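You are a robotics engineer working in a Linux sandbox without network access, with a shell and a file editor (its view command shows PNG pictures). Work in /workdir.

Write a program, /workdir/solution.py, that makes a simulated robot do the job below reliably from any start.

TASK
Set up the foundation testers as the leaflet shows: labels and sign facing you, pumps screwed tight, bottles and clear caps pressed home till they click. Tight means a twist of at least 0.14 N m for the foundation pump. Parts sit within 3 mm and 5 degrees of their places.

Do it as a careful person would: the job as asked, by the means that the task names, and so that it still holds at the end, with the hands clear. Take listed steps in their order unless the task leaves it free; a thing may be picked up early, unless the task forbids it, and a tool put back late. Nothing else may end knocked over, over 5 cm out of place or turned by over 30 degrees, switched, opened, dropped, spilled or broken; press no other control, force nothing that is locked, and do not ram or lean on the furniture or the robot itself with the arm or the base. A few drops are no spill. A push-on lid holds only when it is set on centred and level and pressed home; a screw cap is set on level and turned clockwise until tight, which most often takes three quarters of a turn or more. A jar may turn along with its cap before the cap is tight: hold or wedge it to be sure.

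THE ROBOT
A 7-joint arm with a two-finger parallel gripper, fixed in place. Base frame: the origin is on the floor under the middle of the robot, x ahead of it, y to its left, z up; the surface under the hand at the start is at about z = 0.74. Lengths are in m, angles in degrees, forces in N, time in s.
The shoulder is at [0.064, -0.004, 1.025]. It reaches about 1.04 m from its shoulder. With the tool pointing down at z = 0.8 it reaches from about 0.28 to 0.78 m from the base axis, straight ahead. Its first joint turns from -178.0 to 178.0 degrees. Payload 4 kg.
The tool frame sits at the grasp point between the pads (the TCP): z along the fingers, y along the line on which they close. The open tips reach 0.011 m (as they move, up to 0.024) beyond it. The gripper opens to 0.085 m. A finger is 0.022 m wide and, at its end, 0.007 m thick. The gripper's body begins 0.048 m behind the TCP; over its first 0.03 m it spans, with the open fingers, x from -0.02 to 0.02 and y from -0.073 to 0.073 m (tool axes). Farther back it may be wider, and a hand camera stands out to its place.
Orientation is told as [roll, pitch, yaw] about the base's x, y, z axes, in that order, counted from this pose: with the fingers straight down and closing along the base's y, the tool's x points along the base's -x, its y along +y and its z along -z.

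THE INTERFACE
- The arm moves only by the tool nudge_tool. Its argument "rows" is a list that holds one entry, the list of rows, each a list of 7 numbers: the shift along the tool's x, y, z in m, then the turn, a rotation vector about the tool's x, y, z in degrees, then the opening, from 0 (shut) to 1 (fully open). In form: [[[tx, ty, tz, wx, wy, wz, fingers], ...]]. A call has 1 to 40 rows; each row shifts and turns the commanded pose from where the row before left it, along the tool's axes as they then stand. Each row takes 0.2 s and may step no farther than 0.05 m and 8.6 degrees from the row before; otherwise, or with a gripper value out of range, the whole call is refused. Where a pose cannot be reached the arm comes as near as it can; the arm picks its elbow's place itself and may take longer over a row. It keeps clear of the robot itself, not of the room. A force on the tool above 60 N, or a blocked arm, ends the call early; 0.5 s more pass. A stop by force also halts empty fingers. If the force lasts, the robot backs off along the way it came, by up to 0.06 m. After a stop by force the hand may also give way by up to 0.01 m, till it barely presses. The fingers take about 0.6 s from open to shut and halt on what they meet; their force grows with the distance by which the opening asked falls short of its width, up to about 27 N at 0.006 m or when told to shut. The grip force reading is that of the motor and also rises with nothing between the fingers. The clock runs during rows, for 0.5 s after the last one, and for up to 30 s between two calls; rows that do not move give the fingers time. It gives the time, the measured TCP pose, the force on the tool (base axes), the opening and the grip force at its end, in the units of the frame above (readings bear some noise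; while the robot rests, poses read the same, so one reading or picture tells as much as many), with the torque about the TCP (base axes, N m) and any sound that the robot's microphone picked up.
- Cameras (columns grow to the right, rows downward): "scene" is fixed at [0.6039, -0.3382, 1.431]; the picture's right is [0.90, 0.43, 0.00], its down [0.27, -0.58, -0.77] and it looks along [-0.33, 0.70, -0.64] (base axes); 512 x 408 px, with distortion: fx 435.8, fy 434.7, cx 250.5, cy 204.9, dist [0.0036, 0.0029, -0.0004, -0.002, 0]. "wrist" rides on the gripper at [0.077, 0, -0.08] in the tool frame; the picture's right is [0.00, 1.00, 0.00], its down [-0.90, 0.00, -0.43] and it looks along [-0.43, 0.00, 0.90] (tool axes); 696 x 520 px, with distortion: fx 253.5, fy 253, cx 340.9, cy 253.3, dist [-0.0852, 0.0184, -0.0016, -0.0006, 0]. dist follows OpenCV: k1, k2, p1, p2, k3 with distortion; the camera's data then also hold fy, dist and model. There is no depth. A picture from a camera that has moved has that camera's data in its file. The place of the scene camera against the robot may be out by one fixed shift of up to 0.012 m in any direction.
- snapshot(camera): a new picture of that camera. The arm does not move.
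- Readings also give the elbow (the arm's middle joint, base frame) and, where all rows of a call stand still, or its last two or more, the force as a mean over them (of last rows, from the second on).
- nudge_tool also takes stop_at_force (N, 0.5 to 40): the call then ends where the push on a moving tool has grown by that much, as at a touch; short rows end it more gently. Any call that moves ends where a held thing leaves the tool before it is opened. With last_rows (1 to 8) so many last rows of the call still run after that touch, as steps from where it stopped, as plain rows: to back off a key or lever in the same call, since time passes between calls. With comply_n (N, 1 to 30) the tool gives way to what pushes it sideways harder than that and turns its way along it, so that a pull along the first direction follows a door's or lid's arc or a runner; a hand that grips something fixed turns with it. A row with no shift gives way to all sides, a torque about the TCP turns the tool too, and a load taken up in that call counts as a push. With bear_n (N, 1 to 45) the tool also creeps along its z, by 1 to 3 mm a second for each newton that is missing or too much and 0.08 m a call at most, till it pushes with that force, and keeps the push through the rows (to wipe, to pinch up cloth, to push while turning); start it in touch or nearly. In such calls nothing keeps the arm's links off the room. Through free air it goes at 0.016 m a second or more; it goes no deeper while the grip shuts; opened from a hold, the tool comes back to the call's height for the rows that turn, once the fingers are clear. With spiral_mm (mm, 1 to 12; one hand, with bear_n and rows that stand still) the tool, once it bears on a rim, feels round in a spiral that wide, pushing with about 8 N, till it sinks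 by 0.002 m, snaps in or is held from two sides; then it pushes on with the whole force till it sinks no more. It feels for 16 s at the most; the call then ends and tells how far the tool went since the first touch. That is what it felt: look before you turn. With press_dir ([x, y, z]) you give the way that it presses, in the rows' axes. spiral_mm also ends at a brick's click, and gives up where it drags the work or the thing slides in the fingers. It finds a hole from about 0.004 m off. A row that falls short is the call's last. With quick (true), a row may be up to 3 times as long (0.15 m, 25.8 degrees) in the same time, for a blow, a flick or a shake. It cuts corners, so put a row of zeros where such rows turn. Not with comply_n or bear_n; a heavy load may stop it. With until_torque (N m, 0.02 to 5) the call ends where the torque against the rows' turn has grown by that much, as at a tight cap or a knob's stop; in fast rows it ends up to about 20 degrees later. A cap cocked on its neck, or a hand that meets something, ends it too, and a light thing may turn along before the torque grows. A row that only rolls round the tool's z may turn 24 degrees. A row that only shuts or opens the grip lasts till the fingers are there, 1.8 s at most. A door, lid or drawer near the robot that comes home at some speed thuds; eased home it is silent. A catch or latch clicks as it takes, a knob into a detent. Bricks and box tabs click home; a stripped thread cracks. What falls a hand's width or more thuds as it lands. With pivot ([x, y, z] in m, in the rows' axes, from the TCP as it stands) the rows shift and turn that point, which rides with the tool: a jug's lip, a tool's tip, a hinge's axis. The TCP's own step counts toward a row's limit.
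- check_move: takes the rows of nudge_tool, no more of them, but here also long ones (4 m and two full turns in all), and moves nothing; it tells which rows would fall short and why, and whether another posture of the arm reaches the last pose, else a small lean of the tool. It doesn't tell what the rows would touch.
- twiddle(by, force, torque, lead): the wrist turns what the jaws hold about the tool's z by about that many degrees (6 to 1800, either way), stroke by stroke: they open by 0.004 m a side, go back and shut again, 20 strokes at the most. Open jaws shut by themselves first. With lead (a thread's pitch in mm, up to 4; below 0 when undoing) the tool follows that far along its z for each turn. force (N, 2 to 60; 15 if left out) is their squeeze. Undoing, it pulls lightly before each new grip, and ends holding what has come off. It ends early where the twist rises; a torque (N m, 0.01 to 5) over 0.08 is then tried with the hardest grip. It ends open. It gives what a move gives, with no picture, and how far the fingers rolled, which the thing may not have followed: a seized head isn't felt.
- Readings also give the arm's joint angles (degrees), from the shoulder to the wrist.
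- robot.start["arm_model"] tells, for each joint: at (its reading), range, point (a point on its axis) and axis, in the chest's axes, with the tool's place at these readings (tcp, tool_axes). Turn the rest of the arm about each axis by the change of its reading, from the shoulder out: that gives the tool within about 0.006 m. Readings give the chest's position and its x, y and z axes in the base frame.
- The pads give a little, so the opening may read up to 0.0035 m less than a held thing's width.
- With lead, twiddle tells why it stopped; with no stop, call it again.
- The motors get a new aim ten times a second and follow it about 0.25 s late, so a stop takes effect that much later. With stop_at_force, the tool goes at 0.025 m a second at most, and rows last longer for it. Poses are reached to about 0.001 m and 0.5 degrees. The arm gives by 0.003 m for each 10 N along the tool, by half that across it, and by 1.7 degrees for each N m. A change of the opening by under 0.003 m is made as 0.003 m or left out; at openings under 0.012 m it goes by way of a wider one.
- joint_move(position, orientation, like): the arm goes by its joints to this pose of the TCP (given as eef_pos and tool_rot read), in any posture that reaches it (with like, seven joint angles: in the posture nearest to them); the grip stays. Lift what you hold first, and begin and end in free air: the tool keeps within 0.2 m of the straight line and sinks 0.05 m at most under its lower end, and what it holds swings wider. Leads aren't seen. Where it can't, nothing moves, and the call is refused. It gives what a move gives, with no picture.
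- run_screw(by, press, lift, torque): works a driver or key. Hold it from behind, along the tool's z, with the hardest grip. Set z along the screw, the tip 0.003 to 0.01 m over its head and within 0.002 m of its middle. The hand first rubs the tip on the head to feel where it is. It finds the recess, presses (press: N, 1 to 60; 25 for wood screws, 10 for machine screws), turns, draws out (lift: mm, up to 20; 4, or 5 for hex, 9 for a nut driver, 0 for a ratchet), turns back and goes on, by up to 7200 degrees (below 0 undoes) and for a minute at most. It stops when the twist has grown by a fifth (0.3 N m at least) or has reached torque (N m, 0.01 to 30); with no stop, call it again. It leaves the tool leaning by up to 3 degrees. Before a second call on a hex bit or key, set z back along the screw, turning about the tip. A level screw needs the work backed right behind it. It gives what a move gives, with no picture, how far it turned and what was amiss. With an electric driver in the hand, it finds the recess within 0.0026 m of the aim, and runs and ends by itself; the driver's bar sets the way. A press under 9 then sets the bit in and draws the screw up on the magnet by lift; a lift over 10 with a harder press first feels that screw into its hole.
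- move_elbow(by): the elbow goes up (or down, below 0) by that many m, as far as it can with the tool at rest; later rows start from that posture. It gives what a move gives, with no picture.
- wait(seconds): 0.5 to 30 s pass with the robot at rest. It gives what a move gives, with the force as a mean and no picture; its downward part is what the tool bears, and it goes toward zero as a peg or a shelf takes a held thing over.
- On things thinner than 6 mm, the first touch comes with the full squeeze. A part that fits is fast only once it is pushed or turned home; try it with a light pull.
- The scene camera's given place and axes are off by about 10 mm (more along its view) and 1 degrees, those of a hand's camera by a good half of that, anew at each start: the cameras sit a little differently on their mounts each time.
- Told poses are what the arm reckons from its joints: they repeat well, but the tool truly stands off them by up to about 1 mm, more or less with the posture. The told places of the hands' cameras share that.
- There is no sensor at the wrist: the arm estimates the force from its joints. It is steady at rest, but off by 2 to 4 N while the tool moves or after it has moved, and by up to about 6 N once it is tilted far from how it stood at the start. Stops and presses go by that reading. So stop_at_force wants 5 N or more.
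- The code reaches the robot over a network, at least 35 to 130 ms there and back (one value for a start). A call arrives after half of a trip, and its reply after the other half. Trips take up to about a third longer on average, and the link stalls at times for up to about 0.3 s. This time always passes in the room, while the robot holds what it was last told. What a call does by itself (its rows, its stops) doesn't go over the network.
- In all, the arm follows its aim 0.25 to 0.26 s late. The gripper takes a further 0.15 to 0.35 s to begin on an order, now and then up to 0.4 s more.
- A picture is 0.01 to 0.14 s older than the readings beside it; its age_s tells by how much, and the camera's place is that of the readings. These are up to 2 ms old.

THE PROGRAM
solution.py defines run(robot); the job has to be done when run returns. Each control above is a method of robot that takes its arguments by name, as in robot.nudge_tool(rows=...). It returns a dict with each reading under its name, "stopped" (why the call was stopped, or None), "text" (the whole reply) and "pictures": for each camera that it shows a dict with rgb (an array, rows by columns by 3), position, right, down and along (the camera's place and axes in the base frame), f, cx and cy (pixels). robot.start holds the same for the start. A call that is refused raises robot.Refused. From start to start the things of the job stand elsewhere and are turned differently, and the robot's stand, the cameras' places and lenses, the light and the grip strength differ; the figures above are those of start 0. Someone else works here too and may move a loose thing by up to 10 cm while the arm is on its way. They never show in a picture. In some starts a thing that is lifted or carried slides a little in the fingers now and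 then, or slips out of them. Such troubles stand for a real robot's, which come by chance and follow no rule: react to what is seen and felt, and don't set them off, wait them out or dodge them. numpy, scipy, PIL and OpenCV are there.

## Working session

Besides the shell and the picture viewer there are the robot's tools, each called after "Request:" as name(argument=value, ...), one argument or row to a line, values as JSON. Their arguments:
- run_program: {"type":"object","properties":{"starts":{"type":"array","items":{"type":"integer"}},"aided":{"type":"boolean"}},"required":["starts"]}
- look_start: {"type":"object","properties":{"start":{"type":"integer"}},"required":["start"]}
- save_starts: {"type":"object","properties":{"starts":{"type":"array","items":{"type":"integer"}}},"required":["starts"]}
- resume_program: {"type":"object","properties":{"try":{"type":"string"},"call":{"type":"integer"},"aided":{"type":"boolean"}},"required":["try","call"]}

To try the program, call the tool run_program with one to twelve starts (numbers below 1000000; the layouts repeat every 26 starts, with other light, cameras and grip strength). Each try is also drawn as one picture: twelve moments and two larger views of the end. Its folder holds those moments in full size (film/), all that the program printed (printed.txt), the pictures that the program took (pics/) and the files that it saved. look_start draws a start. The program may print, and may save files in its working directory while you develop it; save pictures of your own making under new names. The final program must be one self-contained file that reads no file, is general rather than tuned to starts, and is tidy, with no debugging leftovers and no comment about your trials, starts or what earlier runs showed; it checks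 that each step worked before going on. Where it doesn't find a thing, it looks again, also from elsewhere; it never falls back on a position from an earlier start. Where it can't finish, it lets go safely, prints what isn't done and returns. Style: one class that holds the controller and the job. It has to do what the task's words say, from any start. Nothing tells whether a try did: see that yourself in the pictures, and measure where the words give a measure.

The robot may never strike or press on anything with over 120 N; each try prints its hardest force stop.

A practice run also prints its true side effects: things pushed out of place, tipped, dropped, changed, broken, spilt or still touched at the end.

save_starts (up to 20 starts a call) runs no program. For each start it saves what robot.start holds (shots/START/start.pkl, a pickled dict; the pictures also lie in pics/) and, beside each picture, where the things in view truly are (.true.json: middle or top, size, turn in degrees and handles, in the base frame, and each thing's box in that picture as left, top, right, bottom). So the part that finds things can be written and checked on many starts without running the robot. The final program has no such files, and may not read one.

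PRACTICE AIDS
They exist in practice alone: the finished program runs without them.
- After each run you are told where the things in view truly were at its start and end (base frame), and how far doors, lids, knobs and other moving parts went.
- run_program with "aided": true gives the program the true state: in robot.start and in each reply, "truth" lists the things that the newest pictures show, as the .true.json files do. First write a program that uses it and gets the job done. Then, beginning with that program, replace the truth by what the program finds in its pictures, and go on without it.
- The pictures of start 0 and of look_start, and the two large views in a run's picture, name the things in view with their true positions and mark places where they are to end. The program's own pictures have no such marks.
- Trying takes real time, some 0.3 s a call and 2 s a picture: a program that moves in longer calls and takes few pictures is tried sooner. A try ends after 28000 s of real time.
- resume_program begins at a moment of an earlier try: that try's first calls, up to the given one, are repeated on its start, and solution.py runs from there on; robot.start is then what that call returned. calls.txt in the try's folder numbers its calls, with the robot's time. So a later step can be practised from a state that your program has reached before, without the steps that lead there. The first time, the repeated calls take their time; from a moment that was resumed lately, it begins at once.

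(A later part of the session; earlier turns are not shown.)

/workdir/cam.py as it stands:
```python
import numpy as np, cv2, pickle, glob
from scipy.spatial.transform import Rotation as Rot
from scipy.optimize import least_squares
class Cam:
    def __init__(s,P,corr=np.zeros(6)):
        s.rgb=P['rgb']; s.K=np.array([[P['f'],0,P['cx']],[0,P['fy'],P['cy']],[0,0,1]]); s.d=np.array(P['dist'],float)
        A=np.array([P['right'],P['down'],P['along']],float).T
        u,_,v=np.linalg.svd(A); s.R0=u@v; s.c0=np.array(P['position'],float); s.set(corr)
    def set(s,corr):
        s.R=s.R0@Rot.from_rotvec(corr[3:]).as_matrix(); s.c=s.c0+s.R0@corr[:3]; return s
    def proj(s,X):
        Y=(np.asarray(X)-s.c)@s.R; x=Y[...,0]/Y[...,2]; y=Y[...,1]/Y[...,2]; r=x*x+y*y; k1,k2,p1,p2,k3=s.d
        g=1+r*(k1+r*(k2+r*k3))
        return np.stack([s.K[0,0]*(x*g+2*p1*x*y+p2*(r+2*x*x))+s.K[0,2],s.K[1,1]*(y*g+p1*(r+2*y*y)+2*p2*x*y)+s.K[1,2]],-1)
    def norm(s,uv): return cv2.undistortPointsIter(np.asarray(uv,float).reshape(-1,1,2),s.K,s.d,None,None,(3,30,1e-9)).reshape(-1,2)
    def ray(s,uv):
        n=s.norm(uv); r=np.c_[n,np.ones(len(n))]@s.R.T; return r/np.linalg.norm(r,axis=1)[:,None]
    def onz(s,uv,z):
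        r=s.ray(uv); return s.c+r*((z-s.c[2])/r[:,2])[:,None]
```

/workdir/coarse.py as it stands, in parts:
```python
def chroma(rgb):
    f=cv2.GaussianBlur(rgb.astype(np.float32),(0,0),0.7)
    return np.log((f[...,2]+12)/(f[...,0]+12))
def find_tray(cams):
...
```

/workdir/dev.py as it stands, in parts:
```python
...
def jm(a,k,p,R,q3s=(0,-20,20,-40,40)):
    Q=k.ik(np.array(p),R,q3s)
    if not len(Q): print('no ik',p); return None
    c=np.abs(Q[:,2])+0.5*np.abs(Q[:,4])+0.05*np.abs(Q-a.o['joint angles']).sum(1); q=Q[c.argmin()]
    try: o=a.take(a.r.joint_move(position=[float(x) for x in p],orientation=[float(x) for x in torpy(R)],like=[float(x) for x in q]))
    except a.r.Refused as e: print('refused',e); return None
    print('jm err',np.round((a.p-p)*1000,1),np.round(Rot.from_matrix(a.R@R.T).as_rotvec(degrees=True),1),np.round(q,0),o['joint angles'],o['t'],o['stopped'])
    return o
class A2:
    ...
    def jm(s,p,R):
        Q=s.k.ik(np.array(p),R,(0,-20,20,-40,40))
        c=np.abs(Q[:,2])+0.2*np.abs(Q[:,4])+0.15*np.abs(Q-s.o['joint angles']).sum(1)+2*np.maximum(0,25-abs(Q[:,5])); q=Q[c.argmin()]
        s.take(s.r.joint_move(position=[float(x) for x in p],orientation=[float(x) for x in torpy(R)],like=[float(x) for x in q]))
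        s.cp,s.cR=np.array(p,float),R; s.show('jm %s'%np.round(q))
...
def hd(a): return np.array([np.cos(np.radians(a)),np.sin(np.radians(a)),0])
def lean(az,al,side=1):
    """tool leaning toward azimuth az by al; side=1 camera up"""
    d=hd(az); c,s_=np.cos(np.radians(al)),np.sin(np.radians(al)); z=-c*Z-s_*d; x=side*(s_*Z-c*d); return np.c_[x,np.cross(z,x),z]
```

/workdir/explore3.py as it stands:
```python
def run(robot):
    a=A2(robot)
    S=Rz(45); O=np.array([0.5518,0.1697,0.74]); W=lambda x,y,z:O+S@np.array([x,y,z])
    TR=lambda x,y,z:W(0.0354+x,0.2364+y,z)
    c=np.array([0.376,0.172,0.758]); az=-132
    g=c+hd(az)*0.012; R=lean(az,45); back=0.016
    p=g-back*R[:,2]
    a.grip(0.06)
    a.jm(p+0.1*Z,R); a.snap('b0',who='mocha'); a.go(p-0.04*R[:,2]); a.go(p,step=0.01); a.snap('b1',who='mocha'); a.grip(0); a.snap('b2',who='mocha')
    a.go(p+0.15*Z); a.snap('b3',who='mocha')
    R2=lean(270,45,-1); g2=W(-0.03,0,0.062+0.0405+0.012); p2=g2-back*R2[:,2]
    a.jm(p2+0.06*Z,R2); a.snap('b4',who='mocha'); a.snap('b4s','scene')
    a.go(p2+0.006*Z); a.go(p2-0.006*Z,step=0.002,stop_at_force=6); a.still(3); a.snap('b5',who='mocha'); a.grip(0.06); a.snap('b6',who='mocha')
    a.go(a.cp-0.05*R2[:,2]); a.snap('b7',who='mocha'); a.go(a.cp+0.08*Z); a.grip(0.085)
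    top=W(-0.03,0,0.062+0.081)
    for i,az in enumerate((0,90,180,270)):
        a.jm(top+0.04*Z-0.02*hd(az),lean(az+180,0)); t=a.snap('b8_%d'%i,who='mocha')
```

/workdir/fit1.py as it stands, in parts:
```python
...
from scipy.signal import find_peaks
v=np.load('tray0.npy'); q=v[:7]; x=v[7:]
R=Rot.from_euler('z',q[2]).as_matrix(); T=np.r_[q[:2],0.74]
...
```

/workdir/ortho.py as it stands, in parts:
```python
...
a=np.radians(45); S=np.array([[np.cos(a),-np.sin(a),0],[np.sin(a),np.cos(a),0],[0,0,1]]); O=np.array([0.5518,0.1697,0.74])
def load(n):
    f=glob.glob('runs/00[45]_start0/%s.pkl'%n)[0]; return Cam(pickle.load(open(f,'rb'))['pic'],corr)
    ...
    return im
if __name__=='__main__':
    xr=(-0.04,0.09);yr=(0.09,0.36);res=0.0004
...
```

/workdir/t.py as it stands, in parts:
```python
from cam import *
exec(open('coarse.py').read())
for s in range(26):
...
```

Request:
run_program(
  starts=[0,1,2,7,9,14,16,20,22,25],
  aided=true,
)

```text
start 0: the program ran to its end; ended at 40 s after 22 calls; force stops 0; side effects: none; picture: runs/008_start0/film.png
truly, at the start (base frame, m): tester sign middle [0.312, 0.602, 0.824], turned -45.0 degrees; square ivory bottle middle [0.203, 0.49, 0.758], turned -69.0 degrees; foundation pump middle [0.501, 0.054, 0.753], turned -84.0 degrees; clear pump cap middle [0.331, 0.258, 0.756], turned 110.0 degrees; square honey bottle middle [0.232, 0.346, 0.758], turned 57.0 degrees; foundation pump middle [0.367, 0.296, 0.753], turned 13.0 degrees; clear pump cap middle [0.108, 0.41, 0.756], turned -159.0 degrees; square mocha bottle middle [0.376, 0.172, 0.758], turned -132.0 degrees; foundation pump middle [0.605, 0.109, 0.753], turned -54.0 degrees; clear pump cap middle [0.545, 0.274, 0.756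], turned -104.0 degrees; pump rack middle [0.552, 0.17, 0.771], turned -45.0 degrees; leaflet middle [0.586, 0.536, 0.873], turned -45.0 degrees; sign rest middle [0.311, 0.601, 0.753], turned -45.0 degrees; grooved post middle [0.646, -0.001, 0.834], turned -45.0 degrees
truly, at the end (base frame, m): tester sign middle [0.312, 0.602, 0.824], turned -45.0 degrees; square ivory bottle middle [0.203, 0.49, 0.758], turned -69.0 degrees; foundation pump middle [0.501, 0.054, 0.753], turned -84.0 degrees; clear pump cap middle [0.331, 0.258, 0.756], turned 110.0 degrees; square honey bottle middle [0.232, 0.346, 0.758], turned 57.0 degrees; foundation pump middle [0.367, 0.296, 0.753], turned 13.0 degrees; clear pump cap middle [0.108, 0.41, 0.756], turned -159.0 degrees; square mocha bottle middle [0.376, 0.172, 0.758], turned -132.0 degrees; foundation pump middle [0.605, 0.109, 0.753], turned -54.0 degrees; clear pump cap middle [0.545, 0.274, 0.756], turned -104.0 degrees; pump rack middle [0.552, 0.17, 0.771], turned -45.0 degrees; sign rest middle [0.311, 0.601, 0.753], turned -45.0 degrees; leaflet middle [0.586, 0.536, 0.873], turned -45.0 degrees; grooved post middle [0.589, -0.057, 0.834], turned -45.0 degrees
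0.8185548186302185 0.41600000000000065 0.3640000000000011 45

start 1: the program ran to its end; ended at 43 s after 22 calls; force stops 0; side effects: none; picture: runs/008_start1/film.png
truly, at the start (base frame, m): tester sign middle [0.544, 0.005, 0.824], turned -89.0 degrees; square ivory bottle middle [0.604, -0.177, 0.758], turned -133.0 degrees; foundation pump middle [0.543, -0.371, 0.753], turned -98.0 degrees; clear pump cap middle [0.423, -0.341, 0.756], turned -168.0 degrees; square honey bottle middle [0.378, -0.156, 0.758], turned 162.0 degrees; foundation pump middle [0.318, -0.304, 0.753], turned -114.0 degrees; clear pump cap middle [0.309, -0.226, 0.756], turned -78.0 degrees; square mocha bottle middle [0.376, -0.037, 0.758], turned -114.0 degrees; foundation pump middle [0.586, -0.393, 0.753], turned -63.0 degrees; clear pump cap middle [0.329, -0.428, 0.756], turned 4.0 degrees; sign rest middle [0.543, 0.005, 0.753], turned -89.0 degrees; leaflet middle [0.744, -0.235, 0.873], turned -90.0 degrees
truly, at the end (base frame, m): tester sign middle [0.544, 0.005, 0.824], turned -89.0 degrees; square ivory bottle middle [0.604, -0.177, 0.758], turned -133.0 degrees; foundation pump middle [0.543, -0.371, 0.753], turned -98.0 degrees; clear pump cap middle [0.423, -0.341, 0.756], turned -168.0 degrees; square honey bottle middle [0.378, -0.156, 0.758], turned 162.0 degrees; foundation pump middle [0.318, -0.304, 0.753], turned -114.0 degrees; clear pump cap middle [0.309, -0.226, 0.756], turned -78.0 degrees; square mocha bottle middle [0.376, -0.037, 0.758], turned -114.0 degrees; foundation pump middle [0.586, -0.393, 0.753], turned -63.0 degrees; clear pump cap middle [0.329, -0.428, 0.756], turned 4.0 degrees; pump rack middle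 [0.46, -0.47, 0.771], turned -90.0 degrees; sign rest middle [0.543, 0.005, 0.753], turned -89.0 degrees; leaflet middle [0.744, -0.235, 0.873], turned -90.0 degrees
0.7371625304222107 0.4960000000000007 -0.23599999999999943 -5

start 2: the program ran to its end; ended at 40 s after 22 calls; force stops 0; side effects: none; picture: runs/008_start2/film.png
truly, at the start (base frame, m): tester sign middle [0.454, 0.531, 0.824], turned -45.0 degrees; square ivory bottle middle [0.52, 0.424, 0.758], turned 153.0 degrees; foundation pump middle [0.66, 0.22, 0.753], turned -54.0 degrees; clear pump cap middle [0.395, 0.484, 0.756], turned -111.0 degrees; square honey bottle middle [0.605, 0.386, 0.758], turned -124.0 degrees; foundation pump middle [0.617, -0.038, 0.753], turned -72.0 degrees; clear pump cap middle [0.445, 0.184, 0.756], turned 89.0 degrees; square mocha bottle middle [0.346, 0.344, 0.758], turned 65.0 degrees; foundation pump middle [0.497, 0.097, 0.753], turned 137.0 degrees; clear pump cap middle [0.398, 0.296, 0.756], turned -142.0 degrees; pump rack middle [0.693, 0.099, 0.771], turned -45.0 degrees
truly, at the end (base frame, m): tester sign middle [0.454, 0.531, 0.824], turned -45.0 degrees; square ivory bottle middle [0.52, 0.424, 0.758], turned 153.0 degrees; foundation pump middle [0.66, 0.22, 0.753], turned -54.0 degrees; clear pump cap middle [0.395, 0.484, 0.756], turned -111.0 degrees; square honey bottle middle [0.605, 0.386, 0.758], turned -124.0 degrees; foundation pump middle [0.617, -0.038, 0.753], turned -72.0 degrees; clear pump cap middle [0.445, 0.184, 0.756], turned 89.0 degrees; square mocha bottle middle [0.346, 0.344, 0.758], turned 65.0 degrees; foundation pump middle [0.497, 0.097, 0.753], turned 137.0 degrees; clear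 pump cap middle [0.398, 0.296, 0.756], turned -142.0 degrees; pump rack middle [0.693, 0.099, 0.771], turned -45.0 degrees; sign rest middle [0.453, 0.53, 0.753], turned -45.0 degrees; grooved post middle [0.73, -0.128, 0.834], turned -45.0 degrees; leaflet middle [0.727, 0.466, 0.873], turned -45.0 degrees
0.6322970390319824 0.5520000000000007 0.28400000000000103 45

start 7: the program ran to its end; ended at 38 s after 22 calls; force stops 0; side effects: none; picture: runs/008_start7/film.png
truly, at the start (base frame, m): tester sign middle [0.418, 0.567, 0.824], turned -45.0 degrees; square ivory bottle middle [0.248, 0.348, 0.758], turned -77.0 degrees; foundation pump middle [0.61, 0.189, 0.753], turned -58.0 degrees; clear pump cap middle [0.378, 0.308, 0.756], turned 15.0 degrees; square honey bottle middle [0.514, 0.441, 0.758], turned 130.0 degrees; foundation pump middle [0.721, 0.246, 0.753], turned 27.0 degrees; clear pump cap middle [0.374, 0.42, 0.756], turned 51.0 degrees; square mocha bottle middle [0.44, 0.268, 0.758], turned 23.0 degrees; foundation pump middle [0.455, 0.123, 0.753], turned -117.0 degrees; clear pump cap middle [0.59, 0.383, 0.756], turned 161.0 degrees; sign rest middle [0.417, 0.566, 0.753], turned -45.0 degrees
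truly, at the end (base frame, m): tester sign middle [0.418, 0.567, 0.824], turned -45.0 degrees; square ivory bottle middle [0.248, 0.348, 0.758], turned -77.0 degrees; foundation pump middle [0.61, 0.189, 0.753], turned -58.0 degrees; clear pump cap middle [0.378, 0.308, 0.756], turned 15.0 degrees; square honey bottle middle [0.514, 0.441, 0.758], turned 130.0 degrees; foundation pump middle [0.721, 0.246, 0.753], turned 27.0 degrees; clear pump cap middle [0.374, 0.42, 0.756], turned 51.0 degrees; square mocha bottle middle [0.44, 0.268, 0.758], turned 23.0 degrees; foundation pump middle [0.455, 0.123, 0.753], turned -117.0 degrees; clear pump cap middle [0.59, 0.383, 0.756], turned 161.0 degrees; pump rack middle [0.658, 0.134, 0.771], turned -45.0 degrees; sign rest middle [0.417, 0.566, 0.753], turned -45.0 degrees; leaflet middle [0.682, 0.511, 0.873], turned -46.0 degrees; grooved post middle [0.695, -0.093, 0.834], turned -45.0 degrees
0.5273552536964417 0.5160000000000007 0.32400000000000106 45

start 9: the program ran to its end; ended at 41 s after 22 calls; force stops 0; side effects: none; picture: runs/008_start9/film.png
truly, at the start (base frame, m): tester sign middle [0.478, 0.475, 0.824], turned -71.0 degrees; square ivory bottle middle [0.514, 0.591, 0.758], turned -29.0 degrees; foundation pump middle [0.624, -0.062, 0.753], turned -129.0 degrees; clear pump cap middle [0.532, 0.158, 0.756], turned 132.0 degrees; square honey bottle middle [0.382, 0.248, 0.758], turned -80.0 degrees; foundation pump middle [0.549, 0.038, 0.753], turned -172.0 degrees; clear pump cap middle [0.386, 0.386, 0.756], turned 56.0 degrees; square mocha bottle middle [0.637, 0.351, 0.758], turned 34.0 degrees; foundation pump middle [0.463, 0.194, 0.753], turned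 171.0 degrees; clear pump cap middle [0.738, 0.239, 0.756], turned -23.0 degrees; sign rest middle [0.476, 0.475, 0.753], turned -71.0 degrees
truly, at the end (base frame, m): tester sign middle [0.478, 0.475, 0.824], turned -71.0 degrees; square ivory bottle middle [0.514, 0.591, 0.758], turned -29.0 degrees; foundation pump middle [0.624, -0.062, 0.753], turned -129.0 degrees; clear pump cap middle [0.532, 0.158, 0.756], turned 132.0 degrees; square honey bottle middle [0.382, 0.248, 0.758], turned -80.0 degrees; foundation pump middle [0.549, 0.038, 0.753], turned -172.0 degrees; clear pump cap middle [0.386, 0.386, 0.756], turned 56.0 degrees; square mocha bottle middle [0.637, 0.351, 0.758], turned 34.0 degrees; foundation pump middle [0.463, 0.194, 0.753], turned 171.0 degrees; clear pump cap middle [0.738, 0.239, 0.756], turned -23.0 degrees; pump rack middle [0.728, 0.064, 0.771], turned -45.0 degrees; sign rest middle [0.476, 0.475, 0.753], turned -71.0 degrees; grooved post middle [0.766, -0.163, 0.834], turned -45.0 degrees; leaflet middle [0.761, 0.438, 0.873], turned -45.0 degrees
0.626381516456604 0.5960000000000008 0.252000000000001 45

start 14: the program ran to its end; ended at 40 s after 22 calls; force stops 0; side effects: none; picture: runs/008_start14/film.png
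truly, at the start (base frame, m): tester sign middle [0.304, 0.505, 0.824], turned -24.0 degrees; square ivory bottle middle [0.465, 0.445, 0.758], turned -100.0 degrees; foundation pump middle [0.573, 0.315, 0.753], turned -4.0 degrees; clear pump cap middle [0.568, 0.222, 0.756], turned -9.0 degrees; square honey bottle middle [0.325, 0.237, 0.758], turned -85.0 degrees; foundation pump middle [0.694, 0.219, 0.753], turned -135.0 degrees; clear pump cap middle [0.386, 0.164, 0.756], turned 140.0 degrees; square mocha bottle middle [0.231, 0.355, 0.758], turned -160.0 degrees; foundation pump middle [0.538, 0.319, 0.753], turned 41.0 degrees; clear pump cap middle [0.452, 0.134, 0.756], turned -58.0 degrees; grooved post middle [0.624, -0.093, 0.834], turned -45.0 degrees; pump rack middle [0.587, 0.134, 0.771], turned -45.0 degrees; grooved post middle [0.681, -0.036, 0.834], turned -45.0 degrees; globe bulb middle [0.653, -0.158, 0.782], turned -45.0 degrees; globe bulb middle [0.699, -0.111, 0.782], turned -45.0 degrees; bulb and post rack middle [0.678, -0.09, 0.755], turned -45.0 degrees
truly, at the end (base frame, m): tester sign middle [0.304, 0.505, 0.824], turned -24.0 degrees; square ivory bottle middle [0.465, 0.445, 0.758], turned -100.0 degrees; foundation pump middle [0.573, 0.315, 0.753], turned -4.0 degrees; clear pump cap middle [0.568, 0.222, 0.756], turned -9.0 degrees; square honey bottle middle [0.325, 0.237, 0.758], turned -85.0 degrees; foundation pump middle [0.694, 0.219, 0.753], turned -135.0 degrees; clear pump cap middle [0.386, 0.164, 0.756], turned 140.0 degrees; square mocha bottle middle [0.231, 0.355, 0.758], turned -160.0 degrees; foundation pump middle [0.538, 0.319, 0.753], turned 41.0 degrees; clear pump cap middle [0.452, 0.134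, 0.756], turned -58.0 degrees; pump rack middle [0.587, 0.134, 0.771], turned -45.0 degrees; sign rest middle [0.304, 0.504, 0.753], turned -24.0 degrees; leaflet middle [0.621, 0.501, 0.873], turned -45.0 degrees
0.6128278374671936 0.4480000000000007 0.32400000000000106 40

start 16: the program ran to its end; ended at 43 s after 22 calls; force stops 0; side effects: none; picture: runs/008_start16/film.png
truly, at the start (base frame, m): tester sign middle [0.627, -0.017, 0.824], turned -81.0 degrees; square ivory bottle middle [0.464, 0.01, 0.758], turned -173.0 degrees; foundation pump middle [0.338, -0.313, 0.753], turned 95.0 degrees; clear pump cap middle [0.37, 0.052, 0.756], turned 56.0 degrees; square honey bottle middle [0.315, -0.135, 0.758], turned 166.0 degrees; foundation pump middle [0.436, -0.274, 0.753], turned -21.0 degrees; clear pump cap middle [0.29, -0.013, 0.756], turned -43.0 degrees; square mocha bottle middle [0.421, -0.075, 0.758], turned 154.0 degrees; foundation pump middle [0.472, -0.395, 0.753], turned -110.0 degrees; clear pump cap middle [0.561, -0.178, 0.756], turned -106.0 degrees; pump rack middle [0.46, -0.47, 0.771], turned -90.0 degrees; leaflet middle [0.711, -0.344, 0.873], turned -91.0 degrees
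truly, at the end (base frame, m): tester sign middle [0.627, -0.017, 0.824], turned -81.0 degrees; square ivory bottle middle [0.464, 0.01, 0.758], turned -173.0 degrees; foundation pump middle [0.338, -0.313, 0.753], turned 95.0 degrees; clear pump cap middle [0.37, 0.052, 0.756], turned 56.0 degrees; square honey bottle middle [0.315, -0.135, 0.758], turned 166.0 degrees; foundation pump middle [0.436, -0.274, 0.753], turned -21.0 degrees; clear pump cap middle [0.29, -0.013, 0.756], turned -43.0 degrees; square mocha bottle middle [0.421, -0.075, 0.758], turned 154.0 degrees; foundation pump middle [0.472, -0.395, 0.753], turned -110.0 degrees; clear pump cap middle [0.561, -0.178, 0.756], turned -106.0 degrees; pump rack middle [0.46, -0.47, 0.771], turned -90.0 degrees; leaflet middle [0.711, -0.344, 0.873], turned -91.0 degrees; sign rest middle [0.626, -0.017, 0.753], turned -81.0 degrees
0.5157948136329651 0.5040000000000007 -0.24799999999999944 -5

start 20: the program ran to its end; ended at 42 s after 22 calls; force stops 0; side effects: none; picture: runs/008_start20/film.png
truly, at the start (base frame, m): tester sign middle [0.587, 0.051, 0.824], turned -89.0 degrees; square ivory bottle middle [0.451, 0.088, 0.758], turned 151.0 degrees; foundation pump middle [0.626, -0.428, 0.753], turned -14.0 degrees; clear pump cap middle [0.314, -0.033, 0.756], turned -102.0 degrees; square honey bottle middle [0.59, -0.159, 0.758], turned 67.0 degrees; foundation pump middle [0.393, -0.259, 0.753], turned -124.0 degrees; clear pump cap middle [0.569, -0.267, 0.756], turned -11.0 degrees; square mocha bottle middle [0.403, -0.003, 0.758], turned 129.0 degrees; foundation pump middle [0.569, -0.102, 0.753], turned 164.0 degrees; clear pump cap middle [0.326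, -0.371, 0.756], turned -154.0 degrees; sign rest middle [0.586, 0.051, 0.753], turned -89.0 degrees; leaflet middle [0.735, -0.149, 0.873], turned -90.0 degrees; pump rack middle [0.46, -0.42, 0.771], turned -90.0 degrees
truly, at the end (base frame, m): tester sign middle [0.587, 0.051, 0.824], turned -89.0 degrees; square ivory bottle middle [0.451, 0.088, 0.758], turned 151.0 degrees; foundation pump middle [0.626, -0.428, 0.753], turned -14.0 degrees; clear pump cap middle [0.314, -0.033, 0.756], turned -102.0 degrees; square honey bottle middle [0.59, -0.159, 0.758], turned 67.0 degrees; foundation pump middle [0.393, -0.259, 0.753], turned -124.0 degrees; clear pump cap middle [0.569, -0.267, 0.756], turned -11.0 degrees; square mocha bottle middle [0.403, -0.003, 0.758], turned 129.0 degrees; foundation pump middle [0.569, -0.102, 0.753], turned 164.0 degrees; clear pump cap middle [0.326, -0.371, 0.756], turned -154.0 degrees; pump rack middle [0.46, -0.42, 0.771], turned -90.0 degrees; sign rest middle [0.586, 0.051, 0.753], turned -89.0 degrees; leaflet middle [0.735, -0.149, 0.873], turned -90.0 degrees
0.6926794052124023 0.5000000000000007 -0.17999999999999938 0

start 22: the program ran to its end; ended at 40 s after 22 calls; force stops 0; side effects: none; picture: runs/008_start22/film.png
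truly, at the start (base frame, m): tester sign middle [0.337, 0.41, 0.824], turned -74.0 degrees; square ivory bottle middle [0.326, 0.241, 0.758], turned -103.0 degrees; foundation pump middle [0.647, 0.148, 0.753], turned -66.0 degrees; clear pump cap middle [0.231, 0.352, 0.756], turned 129.0 degrees; square honey bottle middle [0.486, 0.04, 0.758], turned 125.0 degrees; foundation pump middle [0.757, 0.054, 0.753], turned -57.0 degrees; clear pump cap middle [0.532, 0.104, 0.756], turned 92.0 degrees; square mocha bottle middle [0.187, 0.27, 0.758], turned -172.0 degrees; foundation pump middle [0.516, 0.384, 0.753], turned -141.0 degrees; clear pump cap middle [0.583, 0.309, 0.756], turned 153.0 degrees; sign rest middle [0.335, 0.41, 0.753], turned -74.0 degrees
truly, at the end (base frame, m): tester sign middle [0.337, 0.41, 0.824], turned -74.0 degrees; square ivory bottle middle [0.326, 0.241, 0.758], turned -103.0 degrees; foundation pump middle [0.647, 0.148, 0.753], turned -66.0 degrees; clear pump cap middle [0.231, 0.352, 0.756], turned 129.0 degrees; square honey bottle middle [0.486, 0.04, 0.758], turned 125.0 degrees; foundation pump middle [0.757, 0.054, 0.753], turned -57.0 degrees; clear pump cap middle [0.532, 0.104, 0.756], turned 92.0 degrees; square mocha bottle middle [0.187, 0.27, 0.758], turned -172.0 degrees; foundation pump middle [0.516, 0.384, 0.753], turned -141.0 degrees; clear pump cap middle [0.583, 0.309, 0.756], turned 153.0 degrees; pump rack middle [0.658, 0.064, 0.771], turned -45.0 degrees; sign rest middle [0.335, 0.41, 0.753], turned -74.0 degrees; leaflet middle [0.734, 0.361, 0.873], turned -46.0 degrees; grooved post middle [0.695, -0.163, 0.834], turned -45.0 degrees
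0.7602649331092834 0.5200000000000007 0.252000000000001 45

start 25: the program ran to its end; ended at 39 s after 20 calls; force stops 0; side effects: none; picture: runs/008_start25/film.png
truly, at the start (base frame, m): tester sign middle [0.529, 0.52, 0.824], turned -45.0 degrees; square ivory bottle middle [0.392, 0.246, 0.758], turned -33.0 degrees; foundation pump middle [0.577, 0.186, 0.753], turned -114.0 degrees; clear pump cap middle [0.442, 0.365, 0.756], turned -75.0 degrees; square honey bottle middle [0.654, 0.397, 0.758], turned 130.0 degrees; foundation pump middle [0.85, 0.222, 0.753], turned 43.0 degrees; clear pump cap middle [0.734, 0.32, 0.756], turned -46.0 degrees; square mocha bottle middle [0.49, 0.423, 0.758], turned -26.0 degrees; foundation pump middle [0.585, 0.079, 0.753], turned -152.0 degrees; clear pump cap middle [0.471, 0.19, 0.756], turned -33.0 degrees
truly, at the end (base frame, m): tester sign middle [0.529, 0.52, 0.824], turned -45.0 degrees; square ivory bottle middle [0.392, 0.246, 0.758], turned -33.0 degrees; foundation pump middle [0.577, 0.186, 0.753], turned -114.0 degrees; clear pump cap middle [0.442, 0.365, 0.756], turned -75.0 degrees; square honey bottle middle [0.654, 0.397, 0.758], turned 130.0 degrees; foundation pump middle [0.85, 0.222, 0.753], turned 43.0 degrees; clear pump cap middle [0.734, 0.32, 0.756], turned -46.0 degrees; square mocha bottle middle [0.49, 0.423, 0.758], turned -26.0 degrees; foundation pump middle [0.585, 0.079, 0.753], turned -152.0 degrees; clear pump cap middle [0.471, 0.19, 0.756], turned -33.0 degrees; pump rack middle [0.764, 0.099, 0.771], turned -45.0 degrees; sign rest middle [0.528, 0.519, 0.753], turned -45.0 degrees; grooved post middle [0.801, -0.128, 0.834], turned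 -45.0 degrees
0.6909549236297607 0.6240000000000008 0.280000000000001 45
no ik v9
```

```bash
cd /workdir; cat runs/008*/printed.txt
```

```text
0.8185548186302185 0.41600000000000065 0.3640000000000011 45
0.7371625304222107 0.4960000000000007 -0.23599999999999943 -5
0.6128278374671936 0.4480000000000007 0.32400000000000106 40
0.5157948136329651 0.5040000000000007 -0.24799999999999944 -5
0.6322970390319824 0.5520000000000007 0.28400000000000103 45
0.6926794052124023 0.5000000000000007 -0.17999999999999938 0
0.7602649331092834 0.5200000000000007 0.252000000000001 45
0.6909549236297607 0.6240000000000008 0.280000000000001 45
no ik v9
0.5273552536964417 0.5160000000000007 0.32400000000000106 45
0.626381516456604 0.5960000000000008 0.252000000000001 45
```

```bash
cd /workdir && cat > p1.py <<'E'
from cam import *
exec(open('coarse.py').read())
from scipy.ndimage import map_coordinates, gaussian_filter1d
def Rz(a): return Rot.from_euler('z',a).as_matrix()
gm=np.zeros((520,696),bool); gm[280:,160:275]=1; gm[280:,420:535]=1; gm[355:]=1; gm[:6]=1; gm[:,:6]=1; gm[:,-6:]=1
def edges(img,uv,n,r):
    t=np.arange(-r-2,r+2.01,0.5); P=uv[:,None]+t[None,:,None]*n[:,None]
    v=map_coordinates(img,[P[...,1],P[...,0]],order=1,mode='nearest'); g=gaussian_filter1d(v,1.6,axis=1,order=1)*2
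    k=g[:,4:-4].argmax(1)+4; i=np.arange(len(k)); a,b,c=g[i,k-1],g[i,k],g[i,k+1]
    d=np.clip(0.5*(a-c)/np.minimum(a-2*b+c,-1e-6),-1,1)
    return uv+(t[k]+0.5*d)[:,None]*n,b
def box_samples(c,x,y,yaw,L,W):
    R=Rz(yaw); loc=(c.c-[x,y,0.74])@R; out=[]
    for ax,sg in ((0,1),(0,-1),(1,1),(1,-1)):
        half=(W/2,L/2)[ax]
        if loc[ax]*sg>half-0.003: continue
        for s in np.linspace(-0.95,0.95,40 if ax==0 else 16):
            p=[0,0,1.];p[ax]=sg;p[1-ax]=s; t=[0,0,0];t[1-ax]=1; n=[0,0,0];n[ax]=sg; out.append((p,t,n))
    return [np.array(v,float) for v in zip(*out)]
L,W,H=0.2095,0.0857,0.030
def world(p,q): return (p*[W/2,L/2,H])@Rz(q[2]).T+[q[0],q[1],0.74]
def fit(C,q,x):
  for r in (14,10,5,3,2):
    obs=[]
    for c in C:
        c.set(x); p,t,n=box_samples(c,*q[:3],L,W); X=world(p,q); R=Rz(q[2]); uv=c.proj(X)
        tt=c.proj(X+1e-3*t@R.T)-uv; nn=np.c_[-tt[:,1],tt[:,0]]; nn/=np.linalg.norm(nn,axis=1)[:,None]; nn*=np.sign(((c.proj(X+1e-3*n@R.T)-uv)*nn).sum(1))[:,None]
        ok=(uv[:,0]>0)&(uv[:,0]<695)&(uv[:,1]>0)&(uv[:,1]<519); ok[ok]=~gm[uv[ok,1].astype(int),uv[ok,0].astype(int)]
        e,g=edges(c.br,uv,nn,r); ok&=g>4; obs.append((p[ok],e[ok],nn[ok]))
    def res(v,split=False):
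        o=[((c.set(v[4:]).proj(world(p,v))-e)*n).sum(1)+v[3] for c,(p,e,n) in zip(C,obs)]
        return o if split else np.concatenate(o+[v[4:7]/0.006*0.5,v[7:]/0.012*0.5])
    s=least_squares(res,np.r_[q,x],loss='soft_l1',f_scale=0.3,x_scale=[1e-3,1e-3,1e-2,1]+[1e-3]*3+[3e-3]*3); q=s.x[:4]; x=s.x[4:]
  print(np.round(q[:2],4),np.degrees(q[2]).round(2),q[3].round(2),np.round(x[:3]*1000,2),np.round(np.degrees(x[3:]),2),[float(np.round(np.median(abs(o)),2)) for o in res(s.x,True)])
  return q,x
def loadrun(s):
    F=sorted(glob.glob(f'runs/008_start{s}/v*.pkl'),key=lambda f:int(f.split('/v')[1][:-4])); D=[pickle.load(open(f,'rb')) for f in F]
    C=[Cam(d['pic']) for d in D]
    for c in C: f=c.rgb.astype(np.float32); c.br=f[...,2]-f[...,0]
    T={}
    for d in D:
        for t in d['truth']: T[(t['name'],tuple(t['centre']))]=t
    return C,list(T.values())
if __name__=='__main__':
  ims=[];out={}
  for s in (0,1,2,7,9,14,16,20,22,25):
    C,T=loadrun(s); _,x,y,a=find_tray(C[:1])
    q,x=fit([C[i] for i in (0,3,4,5,6,7)],np.array([x,y,np.radians(a),0]),np.zeros(6))
    out[s]=(q,x); R=Rz(q[2]); O=np.r_[q[:2],0.74]
    print('   ',s,[(t['name'][:4],np.round((t['centre']-O)@R,3)[:2].tolist()) for t in T if t['name'] in('pump rack','leaflet','sign rest')])
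    res=0.0015; X,Y=np.meshgrid(np.arange(0.24,-0.28,-res),np.arange(0.42,-0.42,-res),indexing='ij'); P=np.stack([X,Y,0*X+0.015],-1)@R.T+O
    best=np.full(X.shape,-9.); col=np.zeros(X.shape+(3,),np.uint8)
    for c in C:
        c.set(x); uv=c.proj(P).astype(np.float32); Yc=(P-c.c)@c.R; uv[(Yc[...,2]<0.02)|(np.hypot(Yc[...,0],Yc[...,1])>1.9*Yc[...,2])]=-9
        ch=chroma(c.rgb); lv=np.median(ch[ch>0.6*np.percentile(ch,95)]); ch=np.where(gm,-9,ch/lv).astype(np.float32)
        v=cv2.remap(ch,uv[...,0],uv[...,1],1,borderValue=-9); k=v>best; best[k]=v[k]; col[k]=cv2.remap(c.rgb,uv[...,0],uv[...,1],1)[k]
    ims.append(np.vstack([col[:,:,::-1],cv2.cvtColor(np.clip(best*200,0,255).astype(np.uint8),cv2.COLOR_GRAY2BGR)]))
  pickle.dump(out,open('cal008.pkl','wb'))
  cv2.imwrite('v/a.png',np.hstack([ims[i] for i in (4,5,8)]))
  cv2.imwrite('v/b.png',np.hstack([ims[i] for i in (2,7,9)]))
E
time python3 p1.py
```

```text
[0.4098 0.3622] 45.51 0.04 [-4.49  0.6  -1.32] [-0.7   0.7  -0.23] [0.11, 0.14, 0.09, 0.09, 0.12, 0.14]
    0 [('leaf', [0.248, -0.004]), ('pump', [-0.037, -0.236]), ('sign', [0.101, 0.238])]
[ 0.4964 -0.2354] -1.37 -0.08 [-1.28  1.25 -4.3 ] [-0.34  0.48  0.92] [0.17, 0.12, 0.14, 0.11, 0.16, 0.18]
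    1 [('pump', [-0.031, -0.235]), ('leaf', [0.248, 0.006]), ('sign', [0.041, 0.241])]
[0.5515 0.2902] 45.48 0.05 [ 5.39 -1.96 -6.05] [ 0.22 -0.16 -0.22] [0.09, 0.1, 0.1, 0.1, 0.11, 0.11]
    2 [('pump', [-0.037, -0.235]), ('leaf', [0.248, -0.002]), ('sign', [0.102, 0.238])]
[0.5164 0.3275] 45.81 -0.14 [-0.9  -5.29  1.54] [-0.3   0.98 -0.76] [0.15, 0.13, 0.17, 0.18, 0.13, 0.18]
    7 [('pump', [-0.04, -0.236]), ('leaf', [0.247, 0.009]), ('sign', [0.102, 0.237])]
[0.5875 0.2556] 45.29 -0.05 [ 0.71  4.36 -2.93] [-0.01 -0.47  0.34] [0.15, 0.15, 0.15, 0.15, 0.08, 0.11]
    9 [('pump', [-0.037, -0.235]), ('leaf', [0.252, 0.005]), ('sign', [0.078, 0.234])]
[0.4459 0.3256] 45.14 0.02 [ 1.82 -3.95 -0.5 ] [ 0.04  0.26 -0.72] [0.08, 0.13, 0.08, 0.15, 0.08, 0.09]
    14 [('pump', [-0.036, -0.235]), ('leaf', [0.248, -0.0]), ('sign', [0.026, 0.226])]
[ 0.4971 -0.2362] -0.06 0.02 [-1.4   3.74  3.94] [ 0.37 -0.47 -0.33] [0.17, 0.18, 0.22, 0.19, 0.24, 0.23]
    16 [('pump', [-0.037, -0.234]), ('leaf', [0.214, -0.108]), ('sign', [0.129, 0.219])]
[ 0.4971 -0.1852] 0.31 -0.08 [ 9.32 -0.89 15.58] [-0.52  0.13 -0.56] [0.12, 0.19, 0.17, 0.1, 0.11, 0.16]
    20 [('leaf', [0.238, 0.035]), ('pump', [-0.038, -0.235]), ('sign', [0.09, 0.236])]
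[0.5177 0.2548] 44.81 -0.0 [-4.58  3.57 -3.85] [ 0.08  0.62 -0.24] [0.15, 0.09, 0.15, 0.15, 0.13, 0.22]
    22 [('leaf', [0.228, -0.077]), ('pump', [-0.035, -0.234]), ('sign', [-0.02, 0.239])]
[0.6224 0.2901] 44.59 -0.02 [ -2.01  -2.71 -12.49] [0.04 0.06 0.83] [0.12, 0.1, 0.13, 0.16, 0.11, 0.11]
    25 [('pump', [-0.033, -0.236]), ('leaf', [0.249, 0.002]), ('sign', [0.093, 0.229])]
real	0m9.402s
user	0m9.456s
sys	0m0.240s
```

View /workdir/v/a.png

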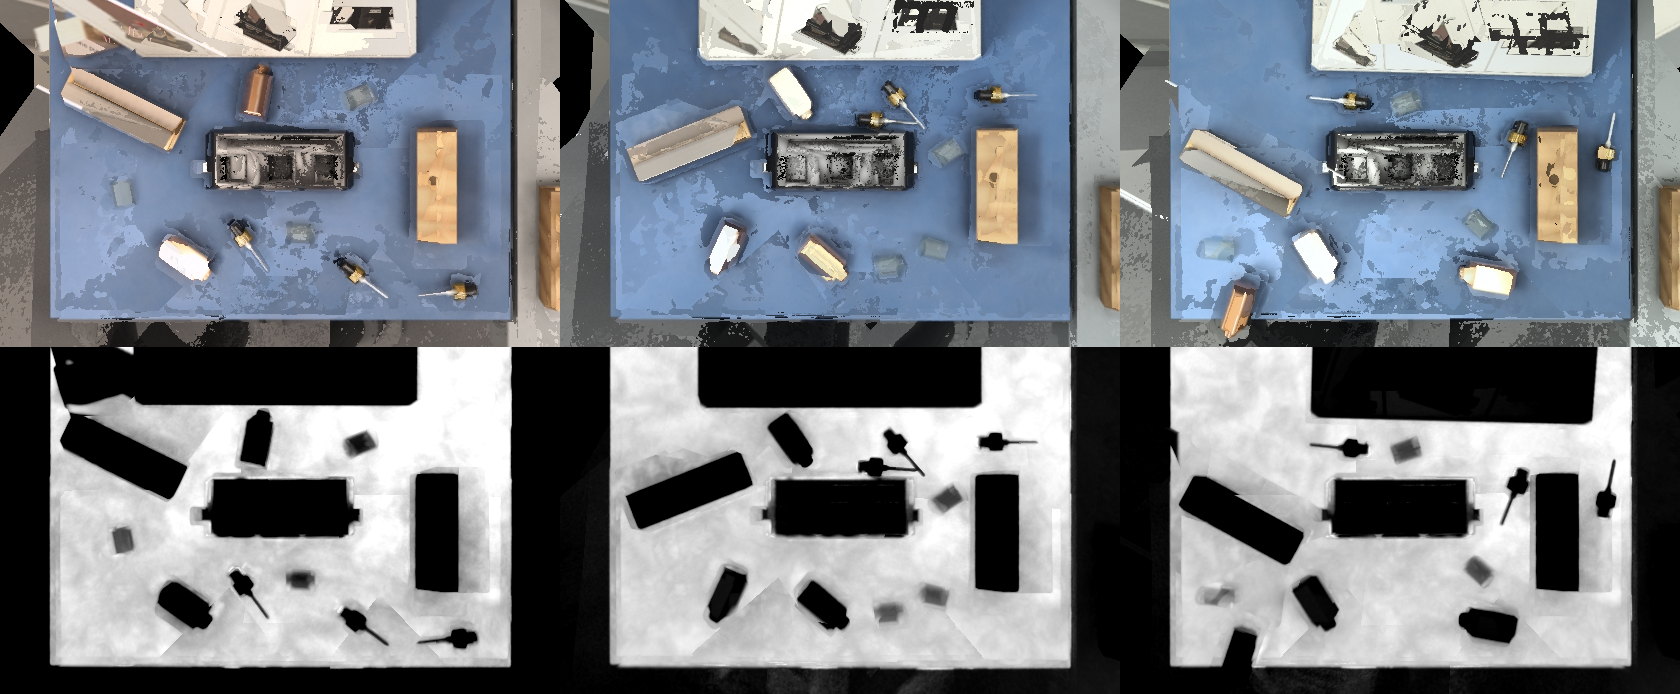

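```bash
cd /workdir
cat > t.py <<'E'
from ortho import *
x=np.load('tray0.npy')[7:]
L=[]
for n,c0,az,z in (('n5',(0.367,0.296),-77,0.753),('n8',(0.605,0.109),36,0.753),('n4',(0.232,0.346),57,0.758),('n4',(0.232,0.346),57,0.776),('n5',(0.331,0.258),110,0.756),('n6',(0.108,0.41),-159,0.756)):
    c=load(n).set(x); res=0.0002; a=np.radians(az); d=np.array([np.cos(a),np.sin(a),0]); e=np.array([-np.sin(a),np.cos(a),0])
    V,U=np.meshgrid(np.arange(0.025,-0.025,-res),np.arange(-0.055,0.055,res),indexing='ij')
    uv=c.proj(np.r_[c0,z]+U[...,None]*d+V[...,None]*e).astype(np.float32); im=cv2.remap(c.rgb,uv[...,0],uv[...,1],cv2.INTER_CUBIC)[:,:,::-1].copy()
    for u in range(-50,51,5):
        k=int((u+55)*5); cv2.line(im,(k,0),(k,10 if u%10 else 18),(0,255,255),1)
        if u%10==0: cv2.putText(im,str(u),(k-8,30),0,0.35,(0,255,255),1)
    for u in range(-20,21,5): k=int((25-u)*5); cv2.line(im,(0,k),(10,k),(0,255,255),1)
    L.append(im); print(np.round((c.c-np.r_[c0,z])@np.c_[d,e,[0,0,1]],3))
cv2.imwrite('v/a.png',np.vstack([np.hstack(L[i:i+2]) for i in (0,2,4)]))
E
python3 t.py
python3 - <<'E'
s=open('/workdir/explore3.py').read()
s=s.replace("c=np.array([0.376,0.172,0.758]); az=-132","c=np.array([0.232,0.346,0.758]); az=57").replace('mocha','honey').replace("lean(270,45,-1)","lean(120,45,-1)")
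s=s.replace("for i,az in enumerate((0,90,180,270)):\n        a.jm(top+0.04*Z-0.02*hd(az),lean(az+180,0))","for i,az in enumerate((30,120,-60,-135)):\n        a.jm(top+0.02*Z,lean(az+180,0))")
open('/workdir/explore3.py','w').write(s)
E
cat dev.py explore3.py > solution.py
```

```text
[ 0.033 -0.046  0.151]
[-0.055 -0.012  0.151]
[-0.056  0.008  0.151]
[-0.056  0.008  0.133]
[-0.004  0.003  0.148]
[0.049 0.027 0.151]
```

View /workdir/v/a.png

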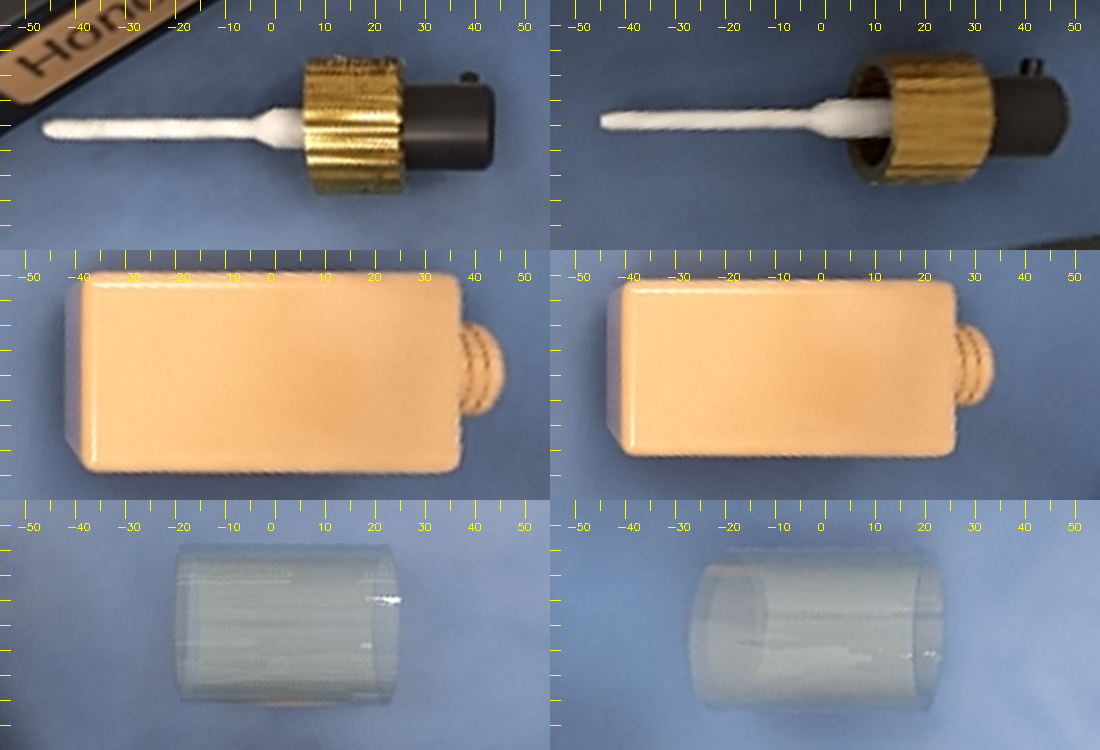

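Request:
run_program(
  starts=[0],
  aided=true,
)

```text
start 0: the program crashed; ended at 1 s after 1 calls; force stops 0; side effects: none; picture: runs/009_start0/film.png
truly, at the start (base frame, m): tester sign middle [0.312, 0.602, 0.824], turned -45.0 degrees; square ivory bottle middle [0.203, 0.49, 0.758], turned -69.0 degrees; foundation pump middle [0.501, 0.054, 0.753], turned -84.0 degrees; clear pump cap middle [0.331, 0.258, 0.756], turned 110.0 degrees; square honey bottle middle [0.232, 0.346, 0.758], turned 57.0 degrees; foundation pump middle [0.367, 0.296, 0.753], turned 13.0 degrees; clear pump cap middle [0.108, 0.41, 0.756], turned -159.0 degrees; square mocha bottle middle [0.376, 0.172, 0.758], turned -132.0 degrees; foundation pump middle [0.605, 0.109, 0.753], turned -54.0 degrees; clear pump cap middle [0.545, 0.274, 0.756], turned -104.0 degrees; pump rack middle [0.552, 0.17, 0.771], turned -45.0 degrees; leaflet middle [0.586, 0.536, 0.873], turned -45.0 degrees; sign rest middle [0.311, 0.601, 0.753], turned -45.0 degrees; grooved post middle [0.646, -0.001, 0.834], turned -45.0 degrees
truly, at the end (base frame, m): tester sign middle [0.312, 0.602, 0.824], turned -45.0 degrees; square ivory bottle middle [0.203, 0.49, 0.758], turned -69.0 degrees; foundation pump middle [0.501, 0.054, 0.753], turned -84.0 degrees; clear pump cap middle [0.331, 0.258, 0.756], turned 110.0 degrees; square honey bottle middle [0.232, 0.346, 0.758], turned 57.0 degrees; foundation pump middle [0.367, 0.296, 0.753], turned 13.0 degrees; clear pump cap middle [0.108, 0.41, 0.756], turned -159.0 degrees; square mocha bottle middle [0.376, 0.172, 0.758], turned -132.0 degrees; foundation pump middle [0.605, 0.109, 0.753], turned -54.0 degrees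; clear pump cap middle [0.545, 0.274, 0.756], turned -104.0 degrees; pump rack middle [0.552, 0.17, 0.771], turned -45.0 degrees; leaflet middle [0.586, 0.536, 0.873], turned -45.0 degrees; sign rest middle [0.311, 0.601, 0.753], turned -45.0 degrees; grooved post middle [0.646, -0.001, 0.834], turned -45.0 degrees
grip t 1.1 [0.3548 0.2924 0.9918] err [0.1 0.  0. ] [0. 0. 0.] F [0.0, 0.0, -0.1] T [0.0, 0.0, -0.01] w 0.0604 0.1 ['mean force: [-0.01, -0.05, -0.02]']
Traceback (most recent call last):
  File "solution.py", line 113, in run
    a.jm(p+0.1*Z,R); a.snap('b0',who='honey'); a.go(p-0.04*R[:,2]); a.go(p,step=0.01); a.snap('b1',who='honey'); a.grip(0); a.snap('b2',who='honey')
    ~~~~^^^^^^^^^^^
  File "solution.py", line 90, in jm
    c=np.abs(Q[:,2])+0.2*np.abs(Q[:,4])+0.15*np.abs(Q-s.o['joint angles']).sum(1)+2*np.maximum(0,25-abs(Q[:,5])); q=Q[c.argmin()]
                                                                                                                      ~~~~~~~~^^
ValueError: attempt to get argmin of an empty sequence
```

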